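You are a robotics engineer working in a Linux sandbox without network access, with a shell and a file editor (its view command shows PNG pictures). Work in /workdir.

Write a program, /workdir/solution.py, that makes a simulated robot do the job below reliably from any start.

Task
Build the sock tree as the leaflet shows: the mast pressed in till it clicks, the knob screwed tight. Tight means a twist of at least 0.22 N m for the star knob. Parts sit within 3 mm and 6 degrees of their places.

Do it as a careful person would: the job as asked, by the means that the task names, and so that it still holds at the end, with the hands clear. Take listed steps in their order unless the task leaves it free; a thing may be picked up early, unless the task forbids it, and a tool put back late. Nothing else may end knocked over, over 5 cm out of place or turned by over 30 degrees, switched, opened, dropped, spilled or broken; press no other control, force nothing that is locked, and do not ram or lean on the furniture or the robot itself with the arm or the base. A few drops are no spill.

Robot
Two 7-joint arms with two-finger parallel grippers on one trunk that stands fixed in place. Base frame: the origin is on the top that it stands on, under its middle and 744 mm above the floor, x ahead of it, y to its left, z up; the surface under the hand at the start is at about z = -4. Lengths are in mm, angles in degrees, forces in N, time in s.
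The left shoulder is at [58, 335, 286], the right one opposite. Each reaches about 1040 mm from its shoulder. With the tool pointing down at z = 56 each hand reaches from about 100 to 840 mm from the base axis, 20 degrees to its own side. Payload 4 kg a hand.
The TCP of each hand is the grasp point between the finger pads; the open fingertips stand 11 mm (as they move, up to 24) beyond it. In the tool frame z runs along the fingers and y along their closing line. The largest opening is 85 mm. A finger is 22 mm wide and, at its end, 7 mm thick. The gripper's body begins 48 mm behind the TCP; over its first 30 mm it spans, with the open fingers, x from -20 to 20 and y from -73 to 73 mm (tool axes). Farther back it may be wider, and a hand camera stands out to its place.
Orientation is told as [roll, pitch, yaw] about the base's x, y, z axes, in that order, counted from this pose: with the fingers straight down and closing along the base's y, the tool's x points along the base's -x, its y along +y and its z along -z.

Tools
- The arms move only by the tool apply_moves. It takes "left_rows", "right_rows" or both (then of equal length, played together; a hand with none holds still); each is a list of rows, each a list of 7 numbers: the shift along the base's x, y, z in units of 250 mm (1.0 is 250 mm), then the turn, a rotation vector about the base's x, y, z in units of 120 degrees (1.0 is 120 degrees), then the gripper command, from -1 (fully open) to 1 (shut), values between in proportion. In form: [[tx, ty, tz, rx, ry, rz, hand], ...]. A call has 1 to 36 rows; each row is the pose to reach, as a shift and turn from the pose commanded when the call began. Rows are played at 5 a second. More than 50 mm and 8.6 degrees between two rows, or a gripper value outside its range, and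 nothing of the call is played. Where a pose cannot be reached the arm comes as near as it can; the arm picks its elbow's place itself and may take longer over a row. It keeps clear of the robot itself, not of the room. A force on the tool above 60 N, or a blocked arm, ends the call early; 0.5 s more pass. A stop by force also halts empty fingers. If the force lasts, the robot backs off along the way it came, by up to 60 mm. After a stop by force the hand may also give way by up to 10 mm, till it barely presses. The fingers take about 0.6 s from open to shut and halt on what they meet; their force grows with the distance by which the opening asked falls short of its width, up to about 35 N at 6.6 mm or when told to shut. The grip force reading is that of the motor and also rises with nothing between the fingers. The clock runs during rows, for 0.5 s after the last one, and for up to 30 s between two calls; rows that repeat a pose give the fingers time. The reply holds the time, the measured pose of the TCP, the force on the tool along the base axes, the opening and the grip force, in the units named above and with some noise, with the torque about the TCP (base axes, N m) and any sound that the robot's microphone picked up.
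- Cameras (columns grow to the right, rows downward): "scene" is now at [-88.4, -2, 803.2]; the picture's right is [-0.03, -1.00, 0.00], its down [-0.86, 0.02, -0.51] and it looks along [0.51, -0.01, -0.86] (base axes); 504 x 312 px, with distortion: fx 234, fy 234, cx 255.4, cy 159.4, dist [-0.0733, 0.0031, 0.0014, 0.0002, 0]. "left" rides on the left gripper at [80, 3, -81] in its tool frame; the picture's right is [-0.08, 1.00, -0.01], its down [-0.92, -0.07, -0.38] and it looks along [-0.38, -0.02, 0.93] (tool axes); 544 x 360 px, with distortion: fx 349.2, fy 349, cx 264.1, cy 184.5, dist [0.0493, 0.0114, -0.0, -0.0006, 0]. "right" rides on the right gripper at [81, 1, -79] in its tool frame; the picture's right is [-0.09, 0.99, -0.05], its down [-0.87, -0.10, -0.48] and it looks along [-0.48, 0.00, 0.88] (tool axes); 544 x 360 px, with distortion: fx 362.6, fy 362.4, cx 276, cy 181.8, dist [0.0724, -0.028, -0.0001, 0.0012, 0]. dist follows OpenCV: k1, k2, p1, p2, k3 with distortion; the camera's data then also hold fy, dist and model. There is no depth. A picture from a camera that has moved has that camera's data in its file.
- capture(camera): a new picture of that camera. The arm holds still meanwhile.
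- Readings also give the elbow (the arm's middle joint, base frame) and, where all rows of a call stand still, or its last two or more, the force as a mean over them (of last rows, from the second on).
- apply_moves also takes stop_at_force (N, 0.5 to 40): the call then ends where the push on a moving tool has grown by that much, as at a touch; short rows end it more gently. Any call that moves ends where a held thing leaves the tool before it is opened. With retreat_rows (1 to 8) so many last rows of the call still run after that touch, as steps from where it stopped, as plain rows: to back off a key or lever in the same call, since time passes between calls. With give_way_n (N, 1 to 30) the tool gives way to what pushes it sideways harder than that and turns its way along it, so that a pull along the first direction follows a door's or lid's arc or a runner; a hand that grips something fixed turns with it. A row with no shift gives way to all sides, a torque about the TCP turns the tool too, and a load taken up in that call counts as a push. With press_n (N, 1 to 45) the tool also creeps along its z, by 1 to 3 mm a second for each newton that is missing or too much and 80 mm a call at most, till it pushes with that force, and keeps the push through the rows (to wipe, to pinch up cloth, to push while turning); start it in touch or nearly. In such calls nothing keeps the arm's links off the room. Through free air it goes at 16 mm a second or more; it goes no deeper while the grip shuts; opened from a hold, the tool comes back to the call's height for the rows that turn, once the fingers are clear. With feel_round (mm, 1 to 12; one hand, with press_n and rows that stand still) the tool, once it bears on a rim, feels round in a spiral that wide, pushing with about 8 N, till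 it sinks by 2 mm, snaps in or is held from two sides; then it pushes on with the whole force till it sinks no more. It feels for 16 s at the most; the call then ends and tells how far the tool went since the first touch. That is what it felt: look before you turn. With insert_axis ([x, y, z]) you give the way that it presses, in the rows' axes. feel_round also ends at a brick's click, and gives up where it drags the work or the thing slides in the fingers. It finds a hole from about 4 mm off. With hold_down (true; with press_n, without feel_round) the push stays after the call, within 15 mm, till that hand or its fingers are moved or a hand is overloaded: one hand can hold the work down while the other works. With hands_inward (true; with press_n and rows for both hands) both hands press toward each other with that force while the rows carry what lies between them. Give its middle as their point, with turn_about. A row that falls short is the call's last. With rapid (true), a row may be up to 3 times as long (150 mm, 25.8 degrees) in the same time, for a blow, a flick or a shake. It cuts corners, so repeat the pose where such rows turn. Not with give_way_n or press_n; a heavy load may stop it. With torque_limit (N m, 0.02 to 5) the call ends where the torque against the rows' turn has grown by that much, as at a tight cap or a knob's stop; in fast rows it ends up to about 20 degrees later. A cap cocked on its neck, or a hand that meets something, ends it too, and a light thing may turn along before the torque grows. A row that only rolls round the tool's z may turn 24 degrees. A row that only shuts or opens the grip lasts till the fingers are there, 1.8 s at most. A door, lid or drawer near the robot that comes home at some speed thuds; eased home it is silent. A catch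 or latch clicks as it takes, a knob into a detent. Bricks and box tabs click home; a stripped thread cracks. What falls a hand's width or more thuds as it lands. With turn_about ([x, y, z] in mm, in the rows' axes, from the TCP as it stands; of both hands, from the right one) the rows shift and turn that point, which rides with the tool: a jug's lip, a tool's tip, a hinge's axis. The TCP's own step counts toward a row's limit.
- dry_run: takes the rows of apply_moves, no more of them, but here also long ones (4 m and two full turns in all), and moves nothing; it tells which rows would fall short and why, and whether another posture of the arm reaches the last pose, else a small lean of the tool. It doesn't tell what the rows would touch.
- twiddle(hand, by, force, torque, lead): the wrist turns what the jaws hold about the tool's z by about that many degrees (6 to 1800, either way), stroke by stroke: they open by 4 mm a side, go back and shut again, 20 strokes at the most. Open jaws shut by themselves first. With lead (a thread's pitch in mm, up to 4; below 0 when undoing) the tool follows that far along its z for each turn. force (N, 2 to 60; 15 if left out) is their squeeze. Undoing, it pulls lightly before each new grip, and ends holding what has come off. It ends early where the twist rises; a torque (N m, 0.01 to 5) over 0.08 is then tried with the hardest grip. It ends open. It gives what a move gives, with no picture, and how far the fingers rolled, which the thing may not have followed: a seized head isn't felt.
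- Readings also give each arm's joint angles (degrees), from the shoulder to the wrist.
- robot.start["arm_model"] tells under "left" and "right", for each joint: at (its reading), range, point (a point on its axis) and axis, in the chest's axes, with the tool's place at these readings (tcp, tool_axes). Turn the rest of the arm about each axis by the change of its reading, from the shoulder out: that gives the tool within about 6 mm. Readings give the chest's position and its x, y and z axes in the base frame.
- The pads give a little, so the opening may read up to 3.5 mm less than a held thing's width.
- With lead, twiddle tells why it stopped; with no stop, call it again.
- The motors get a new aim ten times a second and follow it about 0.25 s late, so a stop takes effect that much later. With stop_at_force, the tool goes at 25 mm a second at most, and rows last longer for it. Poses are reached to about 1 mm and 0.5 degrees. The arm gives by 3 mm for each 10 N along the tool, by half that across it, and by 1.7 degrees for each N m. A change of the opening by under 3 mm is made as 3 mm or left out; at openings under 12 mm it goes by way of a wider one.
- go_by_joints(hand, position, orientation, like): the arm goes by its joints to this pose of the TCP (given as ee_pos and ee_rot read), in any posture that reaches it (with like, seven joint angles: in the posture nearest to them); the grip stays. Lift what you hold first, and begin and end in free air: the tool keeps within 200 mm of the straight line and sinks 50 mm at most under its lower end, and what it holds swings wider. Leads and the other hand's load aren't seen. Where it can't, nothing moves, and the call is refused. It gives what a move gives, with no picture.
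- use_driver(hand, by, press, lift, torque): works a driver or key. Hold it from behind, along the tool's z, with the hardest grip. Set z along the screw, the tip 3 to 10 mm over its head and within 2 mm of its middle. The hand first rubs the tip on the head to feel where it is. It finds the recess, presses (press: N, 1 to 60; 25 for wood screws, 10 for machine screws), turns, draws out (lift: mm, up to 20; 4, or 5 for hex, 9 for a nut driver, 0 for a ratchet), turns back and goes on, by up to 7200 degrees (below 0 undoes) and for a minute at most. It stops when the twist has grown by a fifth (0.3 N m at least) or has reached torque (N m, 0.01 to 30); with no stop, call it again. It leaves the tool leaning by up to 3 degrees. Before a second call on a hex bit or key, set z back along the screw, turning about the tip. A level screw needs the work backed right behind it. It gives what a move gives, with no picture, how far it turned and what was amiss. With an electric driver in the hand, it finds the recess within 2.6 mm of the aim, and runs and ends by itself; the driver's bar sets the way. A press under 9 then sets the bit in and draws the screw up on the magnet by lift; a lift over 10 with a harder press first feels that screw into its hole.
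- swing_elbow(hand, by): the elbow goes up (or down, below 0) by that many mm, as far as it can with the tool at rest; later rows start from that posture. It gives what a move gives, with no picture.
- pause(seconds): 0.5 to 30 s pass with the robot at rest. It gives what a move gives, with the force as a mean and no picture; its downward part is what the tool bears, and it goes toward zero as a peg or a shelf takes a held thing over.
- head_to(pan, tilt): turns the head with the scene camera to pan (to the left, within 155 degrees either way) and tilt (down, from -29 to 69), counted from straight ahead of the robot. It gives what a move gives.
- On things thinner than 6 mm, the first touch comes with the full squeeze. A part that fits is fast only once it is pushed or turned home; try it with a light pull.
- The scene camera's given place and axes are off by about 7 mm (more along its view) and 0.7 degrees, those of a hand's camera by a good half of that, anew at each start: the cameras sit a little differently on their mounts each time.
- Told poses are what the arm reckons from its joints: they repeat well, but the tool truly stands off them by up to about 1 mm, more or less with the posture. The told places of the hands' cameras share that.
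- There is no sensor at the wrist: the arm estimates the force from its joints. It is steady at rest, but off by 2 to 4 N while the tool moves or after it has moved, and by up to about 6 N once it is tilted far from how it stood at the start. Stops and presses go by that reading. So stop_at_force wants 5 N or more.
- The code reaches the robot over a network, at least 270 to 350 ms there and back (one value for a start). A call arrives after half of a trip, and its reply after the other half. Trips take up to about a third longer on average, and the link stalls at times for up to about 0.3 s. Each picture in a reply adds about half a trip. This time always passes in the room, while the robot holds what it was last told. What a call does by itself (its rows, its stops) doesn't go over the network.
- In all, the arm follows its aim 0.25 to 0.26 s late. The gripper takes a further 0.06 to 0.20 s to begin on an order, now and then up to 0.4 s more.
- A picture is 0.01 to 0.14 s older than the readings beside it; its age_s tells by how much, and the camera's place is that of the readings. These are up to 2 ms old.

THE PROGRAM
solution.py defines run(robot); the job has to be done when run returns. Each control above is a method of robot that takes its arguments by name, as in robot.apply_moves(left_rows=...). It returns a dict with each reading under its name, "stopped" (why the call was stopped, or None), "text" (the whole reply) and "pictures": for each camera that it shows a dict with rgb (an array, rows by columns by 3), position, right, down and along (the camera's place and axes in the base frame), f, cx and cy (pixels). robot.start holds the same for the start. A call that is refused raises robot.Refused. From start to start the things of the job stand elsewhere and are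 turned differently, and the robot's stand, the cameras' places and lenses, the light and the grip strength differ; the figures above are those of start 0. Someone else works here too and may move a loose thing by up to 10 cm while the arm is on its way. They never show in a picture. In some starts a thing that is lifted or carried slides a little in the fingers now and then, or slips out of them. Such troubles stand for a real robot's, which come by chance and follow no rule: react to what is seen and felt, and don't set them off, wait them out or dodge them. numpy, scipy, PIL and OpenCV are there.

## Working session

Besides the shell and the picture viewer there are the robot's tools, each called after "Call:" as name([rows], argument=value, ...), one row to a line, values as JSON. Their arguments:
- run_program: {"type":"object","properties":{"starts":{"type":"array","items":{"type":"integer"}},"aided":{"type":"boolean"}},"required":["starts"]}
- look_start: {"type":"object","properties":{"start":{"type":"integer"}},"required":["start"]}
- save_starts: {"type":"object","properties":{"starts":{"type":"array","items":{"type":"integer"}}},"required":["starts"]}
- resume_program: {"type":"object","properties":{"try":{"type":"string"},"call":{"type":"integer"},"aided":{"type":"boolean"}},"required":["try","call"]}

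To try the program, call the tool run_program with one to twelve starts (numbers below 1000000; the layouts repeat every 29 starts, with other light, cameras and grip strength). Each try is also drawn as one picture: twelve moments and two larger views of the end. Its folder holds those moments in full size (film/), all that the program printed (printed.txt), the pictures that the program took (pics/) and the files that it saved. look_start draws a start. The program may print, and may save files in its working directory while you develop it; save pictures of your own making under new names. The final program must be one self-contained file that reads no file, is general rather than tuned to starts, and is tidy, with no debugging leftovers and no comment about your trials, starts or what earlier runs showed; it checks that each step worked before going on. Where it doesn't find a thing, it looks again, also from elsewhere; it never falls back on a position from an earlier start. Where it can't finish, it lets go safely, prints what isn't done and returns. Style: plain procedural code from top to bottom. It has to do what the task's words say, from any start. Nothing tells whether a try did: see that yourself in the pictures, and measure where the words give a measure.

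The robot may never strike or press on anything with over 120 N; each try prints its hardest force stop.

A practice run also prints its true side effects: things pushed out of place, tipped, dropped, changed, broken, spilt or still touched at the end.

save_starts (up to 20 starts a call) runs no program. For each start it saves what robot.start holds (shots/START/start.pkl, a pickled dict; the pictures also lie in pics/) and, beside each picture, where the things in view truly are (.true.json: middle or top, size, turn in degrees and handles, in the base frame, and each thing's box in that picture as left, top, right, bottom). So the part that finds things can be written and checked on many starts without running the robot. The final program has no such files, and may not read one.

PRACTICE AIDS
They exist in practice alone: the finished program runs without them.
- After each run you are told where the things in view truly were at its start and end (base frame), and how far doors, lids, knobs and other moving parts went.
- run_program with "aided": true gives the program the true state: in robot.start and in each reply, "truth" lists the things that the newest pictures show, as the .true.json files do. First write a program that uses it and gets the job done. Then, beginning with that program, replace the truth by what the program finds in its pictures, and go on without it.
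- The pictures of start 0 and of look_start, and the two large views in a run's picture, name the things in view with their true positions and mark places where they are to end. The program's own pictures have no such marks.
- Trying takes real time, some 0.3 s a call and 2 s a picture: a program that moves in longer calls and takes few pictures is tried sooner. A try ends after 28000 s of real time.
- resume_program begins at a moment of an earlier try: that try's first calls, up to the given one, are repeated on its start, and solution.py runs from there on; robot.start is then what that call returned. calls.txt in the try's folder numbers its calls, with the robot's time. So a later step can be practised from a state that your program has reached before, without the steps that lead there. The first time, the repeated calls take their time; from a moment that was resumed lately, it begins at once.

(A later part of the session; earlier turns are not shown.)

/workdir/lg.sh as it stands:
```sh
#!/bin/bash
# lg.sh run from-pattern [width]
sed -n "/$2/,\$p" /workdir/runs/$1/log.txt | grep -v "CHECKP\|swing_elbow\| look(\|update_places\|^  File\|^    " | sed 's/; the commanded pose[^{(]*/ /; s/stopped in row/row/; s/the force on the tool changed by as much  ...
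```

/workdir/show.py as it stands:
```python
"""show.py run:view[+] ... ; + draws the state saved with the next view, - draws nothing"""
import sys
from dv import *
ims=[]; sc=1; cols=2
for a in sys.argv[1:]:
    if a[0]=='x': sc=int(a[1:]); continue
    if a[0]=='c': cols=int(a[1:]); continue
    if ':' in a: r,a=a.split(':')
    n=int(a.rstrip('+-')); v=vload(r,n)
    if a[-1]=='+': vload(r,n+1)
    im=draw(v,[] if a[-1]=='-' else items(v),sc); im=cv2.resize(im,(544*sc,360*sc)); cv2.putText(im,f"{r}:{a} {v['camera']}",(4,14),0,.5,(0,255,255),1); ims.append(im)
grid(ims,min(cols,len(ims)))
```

Call:
run_program(starts=[0,1,17,20], aided=true)

```text
start 0: the program ran to its end; ended at 241 s after 100 calls; force stops 0; side effects: pb hub is still touched; picture: runs/013_start0/film.png
truly, at the start (base frame, mm): square hub middle [191.0, 72.0, 17.0], turned 134.0 degrees; drying arm middle [778.0, -155.0, 14.0], turned -8.0 degrees; drying arm middle [672.0, -101.0, 29.0], turned -119.0 degrees; drying arm middle [586.0, -52.0, 11.0], turned 58.0 degrees; drying arm middle [612.0, -83.0, 29.0], turned 50.0 degrees; clamp disc middle [109.0, 105.0, 14.0], turned -104.0 degrees; wooden mast middle [324.0, 105.0, 23.0], turned -126.0 degrees; star knob middle [256.0, 240.0, 16.0], turned -41.0 degrees; sock tree leaflet middle [249.0, -208.0, 129.0], turned 140.0 degrees; sock tree foot middle [445.0, -7.0, 27.0], turned 147.0 degrees; sock tree board middle [460.0, 17.0, 11.0], turned 147.0 degrees
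truly, at the end (base frame, mm): square hub middle [491.0, -7.0, 296.0], turned 145.0 degrees; drying arm middle [779.0, -155.0, 14.0], turned -8.0 degrees; drying arm middle [672.0, -102.0, 29.0], turned -119.0 degrees; drying arm middle [586.0, -52.0, 11.0], turned 58.0 degrees; drying arm middle [612.0, -83.0, 29.0], turned 50.0 degrees; clamp disc middle [109.0, 105.0, 14.0], turned -104.0 degrees; wooden mast middle [445.0, -7.0, 135.0], turned 57.0 degrees; star knob middle [256.0, 239.0, 16.0], turned -41.0 degrees; sock tree foot middle [445.0, -7.0, 27.0], turned 147.0 degrees; sock tree board middle [460.0, 16.0, 11.0], turned 147.0 degrees; sock tree leaflet middle [249.0, -208.0, 129.0], turned 140.0 degrees
~~~~~^^^^^^^
  File "solution.py", line 1496, in experiment
    put('hub')
    ~~~^^^^^^^
  File "solution.py", line 1481, in put
    home=align(h); log('seat change',_f(HELD[h]['seat']@inv(s0)),'foot',PLACE['foot'][:3,3]-f0[:3,3]); checkpoint('aligned')
  File "solution.py", line 1445, in g
    try: r=fn(*a,**k)
           ~~^^^^^^^^
  File "solution.py", line 1361, in align
    need(see_tree([with_load(view) for view in views], mouth) > 0.25, "the tree is not in its place")
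    ~~~~^^^^^^^^^^^^^^^^^^^^^^^^^^^^^^^^^^^^^^^^^^^^^^^^^^^^^^^^^^^^^^^^^^^^^^^^^^^^^^^^^^^^^^^^^^^^^
  File "solution.py", line 36, in need
    raise Trouble(complaint)
<run_path>.Trouble: the tree is not in its place

calls 100 views 33 cpu 76 t 240.2

start 1: the program ran to its end; ended at 317 s after 128 calls; force stops 0; side effects: pb arm0 is still touched; picture: runs/013_start1/film.png
truly, at the start (base frame, mm): square hub middle [394.0, 295.0, 14.0], turned -139.0 degrees; drying arm middle [404.0, -355.0, 25.0], turned -161.0 degrees; drying arm middle [438.0, -238.0, 8.0], turned -89.0 degrees; drying arm middle [534.0, -424.0, 1.0], turned -179.0 degrees; drying arm middle [524.0, -302.0, 8.0], turned 71.0 degrees; clamp disc middle [351.0, 193.0, 11.0], turned -70.0 degrees; wooden mast middle [455.0, 129.0, 19.0], turned 173.0 degrees; star knob middle [305.0, 313.0, 5.0], turned 68.0 degrees; sock tree board middle [440.0, -37.0, 8.0], turned 84.0 degrees; sock tree foot middle [411.0, -34.0, 24.0], turned 84.0 degrees; sock tree leaflet middle [166.0, 23.0, 126.0], turned 83.0 degrees
truly, at the end (base frame, mm): square hub middle [412.0, -34.0, 191.0], turned -96.0 degrees; drying arm middle [497.0, -200.0, 317.0], turned 174.0 degrees; drying arm middle [438.0, -238.0, 8.0], turned -89.0 degrees; drying arm middle [534.0, -424.0, 1.0], turned -179.0 degrees; drying arm middle [524.0, -302.0, 8.0], turned 71.0 degrees; clamp disc middle [351.0, 193.0, 11.0], turned -70.0 degrees; wooden mast middle [411.0, -34.0, 128.0], turned -96.0 degrees; star knob middle [305.0, 313.0, 5.0], turned 68.0 degrees; sock tree foot middle [411.0, -34.0, 24.0], turned 84.0 degrees; sock tree board middle [440.0, -37.0, 8.0], turned 84.0 degrees
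truly, parts that move: jar sealer head slides from 0 (shut) to 38 (open) mm: 0.3 at the start, 0.3 to 0.3 on the way, 0.3 at the end; jar sealer pump slides from 0 (shut) to 42 (open) mm: -0 at the start, -0 to -0 on the way, -0 at the end
on.py", line 1499, in experiment
    try: put(n)
         ~~~^^^
  File "solution.py", line 1481, in put
    home=align(h); log('seat change',_f(HELD[h]['seat']@inv(s0)),'foot',PLACE['foot'][:3,3]-f0[:3,3]); checkpoint('aligned')
  File "solution.py", line 1445, in g
    try: r=fn(*a,**k)
           ~~^^^^^^^^
  File "solution.py", line 1363, in align
    need(travel(hand, shifted(home, height * Z), home), f"the {kind(name)} cannot be brought over the tree")
    ~~~~^^^^^^^^^^^^^^^^^^^^^^^^^^^^^^^^^^^^^^^^^^^^^^^^^^^^^^^^^^^^^^^^^^^^^^^^^^^^^^^^^^^^^^^^^^^^^^^^^^^^
  File "solution.py", line 36, in need
    raise Trouble(complaint)
<run_path>.Trouble: the arm cannot be brought over the tree

calls 128 views 41 cpu 86 t 316.4

start 17: the program ran to its end; ended at 388 s after 164 calls; force stops 0; side effects: pb arm2 was dropped, not set down; picture: runs/013_start17/film.png
truly, at the start (base frame, mm): square hub middle [492.0, 350.0, 15.0], turned -8.0 degrees; drying arm middle [641.0, -206.0, 26.0], turned -176.0 degrees; drying arm middle [682.0, -272.0, 9.0], turned -167.0 degrees; drying arm middle [585.0, -123.0, 26.0], turned 160.0 degrees; drying arm middle [759.0, -40.0, 0.0], turned 101.0 degrees; clamp disc middle [534.0, 441.0, 11.0], turned -155.0 degrees; wooden mast middle [603.0, 242.0, 20.0], turned 172.0 degrees; star knob middle [635.0, 306.0, 14.0], turned 91.0 degrees; sock tree leaflet middle [291.0, 182.0, 126.0], turned 88.0 degrees; sock tree foot middle [559.0, 86.0, 25.0], turned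 84.0 degrees; sock tree board middle [588.0, 83.0, 9.0], turned 84.0 degrees
truly, at the end (base frame, mm): square hub middle [559.0, 86.0, 200.0], turned -6.0 degrees; drying arm middle [458.0, 112.0, 15.0], turned -5.0 degrees; drying arm middle [682.0, -272.0, 9.0], turned -167.0 degrees; drying arm middle [594.0, 228.0, 9.0], turned -82.0 degrees; drying arm middle [759.0, -40.0, 0.0], turned 101.0 degrees; clamp disc middle [534.0, 441.0, 10.0], turned -155.0 degrees; wooden mast middle [559.0, 86.0, 134.0], turned -96.0 degrees; star knob middle [635.0, 306.0, 14.0], turned 91.0 degrees; sock tree foot middle [559.0, 86.0, 25.0], turned 84.0 degrees; sock tree board middle [588.0, 83.0, 9.0], turned 84.0 degrees; jar sealer head middle [538.0, -702.0, 267.0], slid to 0.2 (shut 0.0, open 33.0); sock tree leaflet middle [290.0, 182.0, 126.0], turned 88.0 degrees; new plum jam jar middle [288.0, -647.0, 155.0], turned -141.0 degrees; jar sealer middle [496.0, -706.0, 214.0], turned 174.0 degrees; new apple sauce jar middle [192.0, -576.0, 155.0], turned 164.0 degrees
truly, parts that move: jar sealer head slides from 0 (shut) to 33 (open) mm: 0.2 at the start, 0.2 to 0.2 on the way, 0.2 at the end
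calls 164 views 53 cpu 89 t 387.6

start 20: the program ran to its end; ended at 382 s after 150 calls; force stops 0; side effects: pb arm1 is still touched; picture: runs/013_start20/film.png
truly, at the start (base frame, mm): square hub middle [190.0, 119.0, 20.0], turned 101.0 degrees; drying arm middle [564.0, -10.0, 14.0], turned -21.0 degrees; drying arm middle [648.0, -50.0, 32.0], turned 52.0 degrees; drying arm middle [763.0, -118.0, 17.0], turned -2.0 degrees; drying arm middle [612.0, -19.0, 32.0], turned 40.0 degrees; clamp disc middle [207.0, 273.0, 17.0], turned -157.0 degrees; wooden mast middle [308.0, 182.0, 25.0], turned 57.0 degrees; star knob middle [233.0, 193.0, 19.0], turned 46.0 degrees; sock tree leaflet middle [232.0, -154.0, 132.0], turned 150.0 degrees; sock tree foot middle [426.0, 59.0, 31.0], turned 147.0 degrees; sock tree board middle [442.0, 84.0, 14.0], turned 147.0 degrees
truly, at the end (base frame, mm): square hub middle [426.0, 59.0, 211.0], turned 147.0 degrees; drying arm middle [564.0, -10.0, 14.0], turned -21.0 degrees; drying arm middle [497.0, 195.0, 325.0], turned -123.0 degrees; drying arm middle [763.0, -118.0, 17.0], turned -2.0 degrees; drying arm middle [473.0, 131.0, 220.0], turned 57.0 degrees; clamp disc middle [208.0, 273.0, 17.0], turned -157.0 degrees; wooden mast middle [426.0, 59.0, 143.0], turned 57.0 degrees; star knob middle [233.0, 192.0, 19.0], turned 46.0 degrees; sock tree foot middle [426.0, 58.0, 31.0], turned 147.0 degrees; sock tree board middle [442.0, 84.0, 14.0], turned 147.0 degrees; empty can middle [746.0, -702.0, 160.0], turned -153.0 degrees; empty can middle [787.0, -639.0, 160.0], turned -113.0 degrees; canning lid middle [850.0, -529.0, 212.0], turned -96.0 degrees; new apple sauce jar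 middle [850.0, -529.0, 157.0], turned -96.0 degrees
on.py", line 1499, in experiment
    try: put(n)
         ~~~^^^
  File "solution.py", line 1481, in put
    home=align(h); log('seat change',_f(HELD[h]['seat']@inv(s0)),'foot',PLACE['foot'][:3,3]-f0[:3,3]); checkpoint('aligned')
  File "solution.py", line 1445, in g
    try: r=fn(*a,**k)
           ~~^^^^^^^^
  File "solution.py", line 1363, in align
    need(travel(hand, shifted(home, height * Z), home), f"the {kind(name)} cannot be brought over the tree")
    ~~~~^^^^^^^^^^^^^^^^^^^^^^^^^^^^^^^^^^^^^^^^^^^^^^^^^^^^^^^^^^^^^^^^^^^^^^^^^^^^^^^^^^^^^^^^^^^^^^^^^^^^
  File "solution.py", line 36, in need
    raise Trouble(complaint)
<run_path>.Trouble: the arm cannot be brought over the tree

calls 150 views 49 cpu 90 t 382.3
```

```bash
cd /workdir && ./lg.sh 013_start17 options | head -90
```

```text
[42 t123] options 12 [(2.6, 'right'), (2.8, 'right'), (2.9, 'right')]
[47 t142] unmoved(mast, view20) -> True 
[47 t142] grasp(right, mast, {..}, <[637.6 238.5  32.5] z[ 70  -6 -71] x[70 -8 71]>)
[48 t142]  > apply_moves {'stop_at_force': 9} STOP: None  ([638.0, 238.9, 32.2], 'F', [-1.5, -1.6, -1.1], 'M', [0.06, -0.23, 0.21], 'w', 41.6)
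[49 t148] -> True
[50 t150] w 20.0 19.7203333857065 22.9
[50 t150] align(right)
[52 t154]  see_held(right, [view21]) -> 0.67 
[52 t154]  see_tree([view21], [558.6  86.2  31.9]) -> 0.65 
[54 t157]  see_held(right, [view22]) -> 0.64 
[54 t157]  see_tree([view21, view22], [558.6  86.2  31.9]) -> 0.63 
[55 t159] -> <[556.6  72.6  96.5] z[  8  69 -72] x[ -8 -72 -69]>
[55 t159] seat change <[-1.4  0.2  0.5] z[ -2   0 100] x[100   0   2]> foot [-0.6 -0.1  0.2]
[56 t159] > apply_moves {'stop_at_force': 7} STOP: row 26 (right hand): touch ([556.6, 72.5, 99.3], 'F', [-1.0, -0.1, 2.5], 'M', [-0.26, 0.04, 0.06], 'w', 20.0)
[56 t165] left to go [-0.  -0.1  2.8]
[57 t165] [([559.0, 87.0, 134.0], -97.0, 1, [19.0, 250.0])]
[57 t165] let_go(right)
[65 t181] see_tree([view24, view25], [557.6  85.4 213.5], [5, 5, 1, 0.01, 0.01, 3]) -> 0.00 
[65 t181] refit 0.5690868768748257 <[-0.8 -0.6 -0.9] z[  1   0 100] x[100   3  -1]> [558.4  85.5 133.5] [([559.0, 86.0, 134.0], -96.0, 0, [19.0, 250.0])]
[68 t186] > apply_moves {'stop_at_force': 9} STOP: None  ([557.9, 86.0, 213.3], 'F', [-1.2, -0.3, 2.2], 'M', [-0.01, -0.16, 0.0], 'w', 35.2)
[71 t194] press [-0.2  0.3 -0.2] [-1.47, -0.58, 5.33] None 12.0
[72 t195] press [-0.1  0.5 -0.2] [-1.59, -0.7, 6.62] None 12.0
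[73 t197] press [-0.1  0.8 -0.4] [-1.89, -0.91, 8.93] None 12.0
[74 t199] press [-0.   1.  -0.4] [-2.07, -1.06, 10.19] None 12.0
[75 t200] press [ 0.3  0.7 -0.4] [-2.22, -0.71, 11.55] None 12.0
[76 t202] press [ 0.3  0.9 -0.5] [-1.83, -1.1, 13.55] None 12.0
[77 t204] press [ 0.2  0.8 -0.5] [-1.8, -1.1, 14.83] None 12.0
[78 t205] press [ 1.   1.1 -0.6] [-1.76, -1.41, 17.13] None 12.0
[79 t207] press [ 1.4  1.2 -0.7] [-1.8, -1.5, 18.2] None 12.0
[80 t209] press [ 1.2  1.4 -0.8] [-1.45, -1.51, 20.4] None 12.0
[81 t210] press [ 1.9  1.7 -1.9] [-0.88, -1.81, 19.93] None 12.0
[82 t212] press [ 2.2  1.7 -2.7] [-1.02, -2.08, 20.14] None 12.0
[83 t212] [([561.0, 87.0, 134.0], -96.0, 1, [18.0, 250.0])] [([559.0, 86.0, 25.0], 84.0, 0, [3.0, 47.0])]
[90 t222] see_tree([view28, view29], [557.9  85.5 212.6], [5, 5, 1, 0.01, 0.01, 3]) -> 0.56 
[90 t222] mast 0.532910894376665 <[-0.8 -1.4 17.8] z[  1   1 100] x[ -1 100  -1]> [([559.0, 87.0, 134.0], -96.0, 0, [19.0, 250.0])]
[90 t222] locate(hub)
[90 t222]  TRAVEL FAILED travel(right, <[ 470. -480.  330.] z[   0    0 -100] x[98 17  0]>) [ 81.6  28.2  24.5  96.3  42.9  42.  -88.4] None
[93 t229]  TRAVEL FAILED travel(right, <[ 470. -480.  330.] z[   0    0 -100] x[98 17  0]>) [-1.5 18.   7.4 80.7 -2.4 81.2 19. ] None
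[95 t232]   detect(hub, [view30, view31]) -> [[0.78, <[492.6 350.5   2.3] z[  0   0 100] x[14 99  0]>]] 
[95 t232] -> [view30, view31]
[95 t232] options 30 [(0.4, 'left'), (0.4, 'left'), (0.4, 'left')]
[95 t232] TRAVEL FAILED travel(right, <[ 470. -480.  330.] z[   0    0 -100] x[98 17  0]>) [-1.5 18.   7.4 80.7 -2.4 81.2 19. ] None
[98 t239] unmoved(hub, view32) -> True 
[98 t239] grasp(left, hub, {..}, <[492.5 350.5  27.8] z[   0    0 -100] x[-14 -99   0]>)
[99 t239]  > apply_moves {'stop_at_force': 9} STOP: None  ([492.0, 350.2, 28.1], 'F', [-0.1, -1.2, -0.7], 'M', [0.19, -0.04, -0.14], 'w', 79.2)
[100 t244] -> True
[101 t246] w 57.6 57.268644933238576 23.2
[101 t246] align(left)
[103 t250]  see_held(left, [view33]) -> 0.55 
[103 t250]  see_tree([view33], [559.1  86.1 218.1]) -> 0.39 
[105 t252]  see_held(left, [view34]) -> 0.77 
[105 t252]  see_tree([view33, view34], [559.1  86.1 218.1]) -> 0.45 
[106 t255] -> <[560.1  87.6 212.5] z[  -1   -1 -100] x[  -9 -100    1]>
[106 t255] seat change <[ 0.7  0.9 -0.4] z[  0   0 100] x[100   0   0]> foot [ 0.1  0.9 -0. ]
[107 t255] > apply_moves {'stop_at_force': 7} STOP: None  ([560.5, 87.5, 224.1], 'F', [1.1, -0.1, -0.2], 'M', [0.06, 0.09, -0.1], 'w', 57.6)
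[108 t263] > apply_moves {'stop_at_force': 7} STOP: row 11 (left hand): touch ([560.4, 87.4, 213.8], 'F', [0.8, -0.3, 0.4], 'M', [0.11, -0.03, -0.19], 'w', 57.6)
[108 t267] left to go [ 0.3 -0.2  1.3]
[109 t267] [([560.0, 87.0, 200.0], -5.0, 1, [187.0, 212.0])]
[109 t267] let_go(left)
[111 t270] TRAVEL FAILED travel(right, <[ 470. -480.  330.] z[   0    0 -100] x[98 17  0]>) [-1.5 18.   7.4 80.7 -2.4 81.2 19. ] None
[113 t272] TRAVEL FAILED travel(right, <[ 470. -480.  330.] z[   0    0 -100] x[98 17  0]>) [-1.5 18.   7.4 80.7 -2.4 81.2 19. ] None
[115 t275] see_tree([view36, view37], [558.7  89.  203.5], [5, 5, 1, 0.01, 0.01, 3]) -> 0.24 
[115 t275] refit 0.5866211730431437 <[ 0.1 -0.2 -0.6] z[ -1   1 100] x[100   0   1]> [559.5  86.6 200.2] [([559.0, 86.0, 200.0], -5.0, 0, [188.0, 212.0])]
[115 t275] locate(arm 1)
[120 t284]   detect(arm, [view38, view39]) -> [[0.66, <[ 703.7 -201.1   21.9] z[  1   1 100] x[-100   -8    2]>], [0.46, <[ 743.8 -260.     7.2] z[-22  98   1] x[-98 -22   0]>]] 3s
[120 t284] -> [view38, view39]
[120 t284] options 11 [(0.0, 'right'), (0.1, 'right'), (0.4, 'right')]
[122 t292] unmoved(arm 1, view40) -> True 
[122 t292] grasp(right, arm 1, {..}, <[ 646.4 -205.2   40.8] z[  -1   -1 -100] x[100   8  -2]>)
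[123 t292]  > apply_moves {'stop_at_force': 9} STOP: None  ([646.5, -204.7, 40.6], 'F', [-1.9, -1.4, 1.7], 'M', [0.18, -0.13, -0.03], 'w', 34.0)
[124 t297] -> True
[125 t299] w 11.6 11.553326630009868 23.0
[125 t299] align(right)
[127 t303]  see_held(right, [view41]) -> 0.40 
[127 t303]  see_tree([view41], [540.7  88.4 221.9]) -> 0.63 
[129 t307]  see_held(right, [view42]) -> 0.48 
[129 t307]  see_tree([view41, view42], [540.7  88.4 221.9]) -> 0.55 
[130 t310] -> <[480.9  93.3 222.4] z[ 11  -1 -99] x[99 -8 11]>
[130 t310] seat change <[ 2.1  0.3 -7.3] z[-11   0  99] x[99  1 11]> foot [-1.1 -0.8 -0.2]
[131 t310] > apply_moves {'stop_at_force': 7} STOP: None  ([481.1, 93.2, 221.7], 'F', [-1.9, -1.0, 5.7], 'M', [0.14, -0.32, -0.01], 'w', 11.6)
[131 t314] left to go [ 0.2 -0.1 -0.7]
[132 t314] [([478.0, 94.0, 206.0], 175.0, 23, [159.0, 254.0]), ([682.0, -272.0, 9.0], -167.0, 90, [3.0, 15.0]), ([585.0, -123.0, 26.0], 160.0, 0, [4.0, 49.0]), ([759.0, -40.0, 0.0], 101.0, 90, [-6.0, 6.0])]
[132 t314] let_go(right)
[138 t323] see_tree([view44, view45], [474.4  93.4 219.2], [5, 5, 1, 0.01, 0.01, 3]) -> 0.61 
[138 t323] refit 0.07617042208054631 <[ 1.3  3.2 -0.6] z[  2 -15  99] x[100   0  -2]> [474.8  90.4 211.3] [([458.0, 112.0, 15.0], -5.0, 88, [-7.0, 36.0]), ([682.0, -272.0, 9.0], -167.0, 90, [3.0, 15.0]), ([585.0, -123.0, 26.0], 16
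[138 t323] locate(arm 2)
[142 t336]   detect(arm, [view46, view47]) -> [[0.68, <[ 644.  -144.    23.9] z[ -1  -2 100] x[-94  34   0]>]] 
[142 t336] -> [view46, view47]
[142 t336] options 6 [(0.8, 'left'), (1.0, 'right'), (1.1, 'right')]
[142 t336] TRAVEL FAILED travel(right, <[ 470. -480.  330.] z[   0    0 -100] x[98 17  0]>) [-37.5  54.5 -43.6 100.  -17.1  34.5  86.7] None
```

```bash
cd /workdir && for s in 0 1 20; do ./lg.sh 013_start$s options 200 | grep "press\|\] mast\|left to go\|seat change\|^\[[0-9]* t[0-9]*\] w \|FAILED\|see_\|refit" | sed 's/^\[[0-9]* t[0-9]*\] press//; s/, \[5, 5, 1.*3\])/)/' | awk '{ if ($0 ~ /^ \[/) printf "%s |", $0; else print }'; echo; done; ./py show.py 013_start17:41 41+ 42+ 43- 013_start0:33 013_start20:41+
```

```text
[48 t141] w 20.0 19.724827400828094 34.7
[50 t145]  see_held(left, [view21]) -> 0.57 
[50 t145]  see_tree([view21], [444.4  -6.7  34.6]) -> 0.68 
[52 t147]  see_held(left, [view22]) -> 0.60 
[52 t147]  see_tree([view21, view22], [444.4  -6.7  34.6]) -> 0.65 
[53 t150] seat change <[-2.   0.1  4.8] z[  7   0 100] x[100   1  -7]> foot [ 0.3 -0.3  0. ]
[54 t154] left to go [-0.1 -0.4 13.8]
[61 t165] see_tree([view24, view25], [444.2  -7.6 227. ]) -> 0.00 
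[61 t165] refit 0.49332352885810293 <[ 1.7 -0.2 -5.6] z[  0   0 100] x[100  -4   0]> [445.5  -5.7 142.3] [([445.0, -6.0, 136.0], 57.0, 0, [21.0, 252.0])]
 [-0.1 -0.2  0.1] [-0.79, -0.97, 1.99] None 12.0 | [-0.  -0.7  0.1] [-1.01, -0.65, 5.35] None 12.0 | [ 0.2 -0.3  0. ] [-1.09, -0.93, 7.15] None 12.0 | [-0.1 -0.7 -0.1] [-0.55, -0.05, 9.83] None 12.0 | [ 0.1 -0.9 -0.1] [-1.01, -0.18, 11.6] None 12.0 | [-0.2 -1.1 -0.1] [-0.73, -0.14, 13.26] None 12.0 | [-0.5 -1.7 -1.1] [-2.02, -0.13, 14.74] snap 12.0 | [-0.5 -1.8 -1.1] [-2.01, 0.34, 16.52] None 12.0 | [-0.5 -1.8 -1.1] [-2.64, 1.15, 19.96] None 12.0 | [-0.5 -1.7 -1.1] [-2.62, 0.1, 21.32] None 12.0 | [-0.6 -1.9 -2.2] [-3.39, 0.93, 23.91] None 12.0 | [-0.6 -1.9 -2.4] [-3.57, 1.05, 25.02] None 12.0 |[86 t205] see_tree([view28, view29], [445.   -5.5 221.3]) -> 0.44 
[86 t205] mast 0.48622732902730004 <[ 5.9 -0.9 23.3] z[ -2   0 100] x[100  -2   2]> [([445.0, -7.0, 135.0], 57.0, 0, [20.0, 251.0])]
[98 t236] w 57.6 57.281695734728046 34.6
[100 t240]  see_held(right, [view33]) -> 0.78 
[100 t240]  see_tree([view33], [445.3  -6.6 225.7]) -> 0.24 

[50 t151] w 19.2 18.920607549852203 28.1
[52 t155]  see_held(right, [view21]) -> 0.66 
[52 t155]  see_tree([view21], [411.  -33.4  31. ]) -> 0.65 
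[54 t158]  see_held(right, [view22]) -> 0.66 
[54 t158]  see_tree([view21, view22], [411.  -33.4  31. ]) -> 0.65 
[55 t160] seat change <[ 2.1  0.2 -1.1] z[ -6   0 100] x[100   1   6]> foot [-0.3  0.4  0.2]
[56 t164] left to go [ 0.2 -0.2  9. ]
[65 t181] see_tree([view24, view25], [410.3 -32.2 210.8]) -> 0.00 
[65 t181] refit 0.5597317633100077 <[-1.7 -0.5 -6.1] z[  1   0 100] x[100  -2  -1]> [410.7 -33.6 129.5] [([411.0, -34.0, 129.0], -96.0, 0, [18.0, 240.0])]
 [ 0.4  0.4 -0.3] [0.79, 0.49, 2.0] None 11.6 | [ 0.1  0.7 -0.4] [0.13, 0.03, 5.78] None 11.6 | [ 0.6  0.8 -0.3] [-1.07, -0.21, 7.67] None 11.6 | [ 0.8  0.7 -0.4] [-1.21, -0.33, 10.67] None 11.6 | [ 0.8  0.6 -0.5] [-1.47, -0.2, 12.28] None 11.6 | [ 1.1  0.9 -0.7] [-1.66, -0.49, 15.45] None 11.6 | [ 1.1  0.5 -1.6] [-2.87, -1.17, 16.04] snap 11.6 | [ 1.1  0.6 -1.6] [-2.98, -2.12, 17.76] None 11.6 | [ 1.1  0.6 -2.1] [-3.36, -3.44, 21.07] None 11.6 | [ 1.4  0.8 -4.1] [-2.92, -3.21, 19.58] None 11.6 | [ 1.5  0.9 -4.1] [-3.69, -3.62, 21.6] None 11.6 | [ 1.6  0.9 -4.1] [-4.35, -3.99, 25.46] None 11.6 |[90 t222] see_tree([view28, view29], [410.1 -31.7 204.6]) -> 0.54 
[90 t222] mast 0.5360994831557123 <[ 0.4 -0.8 16.1] z[  0   0 100] x[  3 100   0]> [([411.0, -34.0, 128.0], -96.0, 0, [17.0, 239.0])]
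[90 t222]  TRAVEL FAILED travel(right, <[350.4 293.9 124.5] z[ 40  -8 -91] x[91 -7 41]>) [  88.4   38.1   16.8   82.6   34.7   88.6 -119. ] None
[101 t249] w 55.2 54.946208793762715 27.5
[103 t253]  see_held(left, [view33]) -> 0.67 
[103 t253]  see_tree([view33], [410.5 -33.1 208. ]) -> 0.52 
[105 t255]  see_held(left, [view34]) -> 0.71 
[105 t255]  see_tree([view33, view34], [410.5 -33.1 208. ]) -> 0.55 
[106 t258] seat change <[ 2.2 -0.1  6.5] z[ -2   0 100] x[100   0   2]> foot [ 0.1  0.1 -0. ]
[108 t269] left to go [ 0.4 -0.6  0.2]
[113 t275] TRAVEL FAILED travel(left, <[ 345.2 -102.2  264. ] z[ 60  44 -67] x[57 36 74]>) [  63.    26.4   -0.8   76.9   21.3   76.6 -102.6] None
[115 t278] see_tree([view36, view37], [411.4 -32.4 193.1]) -> 0.20 
[115 t278] refit 0.5766496392647225 <[ 0.3 -0.2  0.3] z[  0  -1 100] x[100   0   0]> [411.4 -33.4 190.6] [([412.0, -34.0, 191.0], -96.0, 0, [179.0, 202.0])]
[125 t306] w 11.2 11.084800382741696 28.3
[127 t311]  see_held(right, [view41]) -> 0.56 
[127 t311]  see_tree([view41], [393.5 -31.7 211.5]) -> 0.61 
[128 t316]  TRAVEL FAILED travel(right, <[341.2 -26.9 247.6] z[-25   3 -97] x[ 96  -9 -25]>, <[341.2 -26.9 220.8] z[-25   3 -97] x[ 96  -9 -25]>) [  3.1  21.7 -20.   74.8   7.2  84.7 -28.3] None

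[50 t160] w 20.3 20.306337893534366 38.8
[52 t166]  see_held(left, [view21]) -> 0.64 
[52 t166]  see_tree([view21], [425.5  58.8  38.8]) -> 0.68 
[54 t169]  see_held(left, [view22]) -> 0.58 
[54 t169]  see_tree([view21, view22], [425.5  58.8  38.8]) -> 0.62 
[55 t172] seat change <[ 1.9 -0.1 -0.2] z[ -5   0 100] x[100   0   5]> foot [-0.2 -1.1  0.1]
[56 t178] left to go [-0.3 -0.   2.2]
[63 t188] see_tree([view24, view25], [425.3  57.5 224.6]) -> 0.00 
[63 t188] refit 0.5852016875131746 <[-1.8 -0.3  0.8] z[  1   0 100] x[100  -3  -1]> [424.9  59.  144.4] [([425.0, 59.0, 144.0], 57.0, 0, [25.0, 264.0])]
 [ 0.5 -0.7  0.1] [-1.94, 0.81, 4.14] None 12.4 | [ 0.7 -0.9  0.2] [-1.97, 0.94, 6.15] None 12.4 | [ 1.  -1.2  0.1] [-2.05, 1.26, 9.44] None 12.4 | [ 1.2 -1.  -0. ] [-1.95, 1.15, 11.52] None 12.4 | [ 0.8  0.3 -1. ] [-1.68, 2.38, 13.65] snap 12.4 | [ 0.9  0.2 -1. ] [-3.52, 3.12, 17.49] None 12.4 | [ 1.   0.1 -1. ] [-3.86, 3.79, 21.06] None 12.4 | [ 0.9  0.1 -1. ] [-2.95, 3.89, 22.92] None 12.4 | [ 0.9 -0.  -1. ] [-3.94, 4.79, 26.72] None 12.4 | [ 0.9 -0.1 -1.1] [-3.97, 5.06, 28.72] None 12.4 | [ 0.7 -0.3 -1.7] [-4.16, 5.24, 30.23] None 12.4 | [ 0.9 -0.3 -3.7] [-3.88, 4.74, 30.05] None 12.4 |[88 t230] see_tree([view28, view29], [424.5  58.4 225.4]) -> 0.56 
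[88 t230] mast 0.5549466204892308 <[ 0.4  1.2 18. ] z[  0   0 100] x[-100    4    0]> [([426.0, 59.0, 143.0], 57.0, 0, [24.0, 263.0])]
[100 t261] w 59.6 58.97042570092051 38.6
[102 t266]  see_held(right, [view33]) -> 0.78 
[102 t266]  see_tree([view33], [425.6  59.  229.8]) -> 0.45 
[104 t269]  see_held(right, [view34]) -> 0.79 
[104 t269]  see_tree([view33, view34], [425.6  59.  229.8]) -> 0.46 
[105 t271] seat change <[-0.9  0.3  2.3] z[  0   0 100] x[100   0   0]> foot [ 1.  -1.6 -0. ]
[107 t283] left to go [-0.4  0.7 -1.4]
[114 t292] see_tree([view36, view37], [425.8  58.5 215.3]) -> 0.22 
[114 t292] refit 0.5367539485017628 <[-0.6  0.7  0.9] z[  1   0 100] x[100   0  -1]> [425.4  58.1 210.1] [([426.0, 58.0, 211.0], 145.0, 0, [198.0, 223.0])]
[124 t320] w 12.4 11.896642402272658 38.1
[126 t323]  see_held(left, [view41]) -> 0.60 
[126 t323]  see_tree([view41], [436.6  74.  232.4]) -> 0.57 
[128 t328]  see_held(left, [view42]) -> 0.58 
[128 t328]  see_tree([view41, view42], [436.6  74.  232.4]) -> 0.50 
[129 t331] seat change <[ 0.5 -0.1  0.7] z[  0   0 100] x[100   0   0]> foot [-0.2  0.2 -0.1]
[130 t336] left to go [ 0.4  0.2 -0.7]
[137 t345] see_tree([view44, view45], [476.9 131.9 229.4]) -> 0.48 
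[137 t345] refit 0.6954534425280051 <[0.8 0.1 1.3] z[  8   2 100] x[100   3  -8]> [472.9 129.8 219.7] [([564.0, -10.0, 14.0], -21.0, 90, [8.0, 20.0]), ([648.0, -51.0, 32.0], 52.0, 0, [9.0, 55.0]), ([7
[147 t370] w 12.1 11.896642402272658 39.0
[149 t378]  see_held(left, [view49]) -> 0.47 
[149 t378]  see_tree([view49], [415.2  42.1 233.2]) -> 0.60 
[150 t382]  TRAVEL FAILED travel(left, <[382.9  -6.8 269.4] z[  -1    0 -100] x[55 83  0]>, <[382.9  -6.8 241.2] z[  -1    0 -100] x[55 83  0]>) [ 21.3  20.4   7.7  75.2  -2.7  84.8 -70.5] None
Traceback (most recent call last):
  File "/workdir/show.py", line 11, in <module>
    im=draw(v,[] if a[-1]=='-' else items(v),sc); im=cv2.resize(im,(544*sc,360*sc)); cv2.putText(im,f"{r}:{a} {v['camera']}",(4,14),0,.5,(0,255,255),1); ims.append(im)
  File "/workdir/dv.py", line 29, in draw
    i,px,n,o=visible_edges(form,at,v,blockers); allp.append(px)
             ~~~~~~~~~~~~~^^^^^^^^^^^^^^^^^^^^
TypeError: visible_edges() takes 3 positional arguments but 4 were given
```

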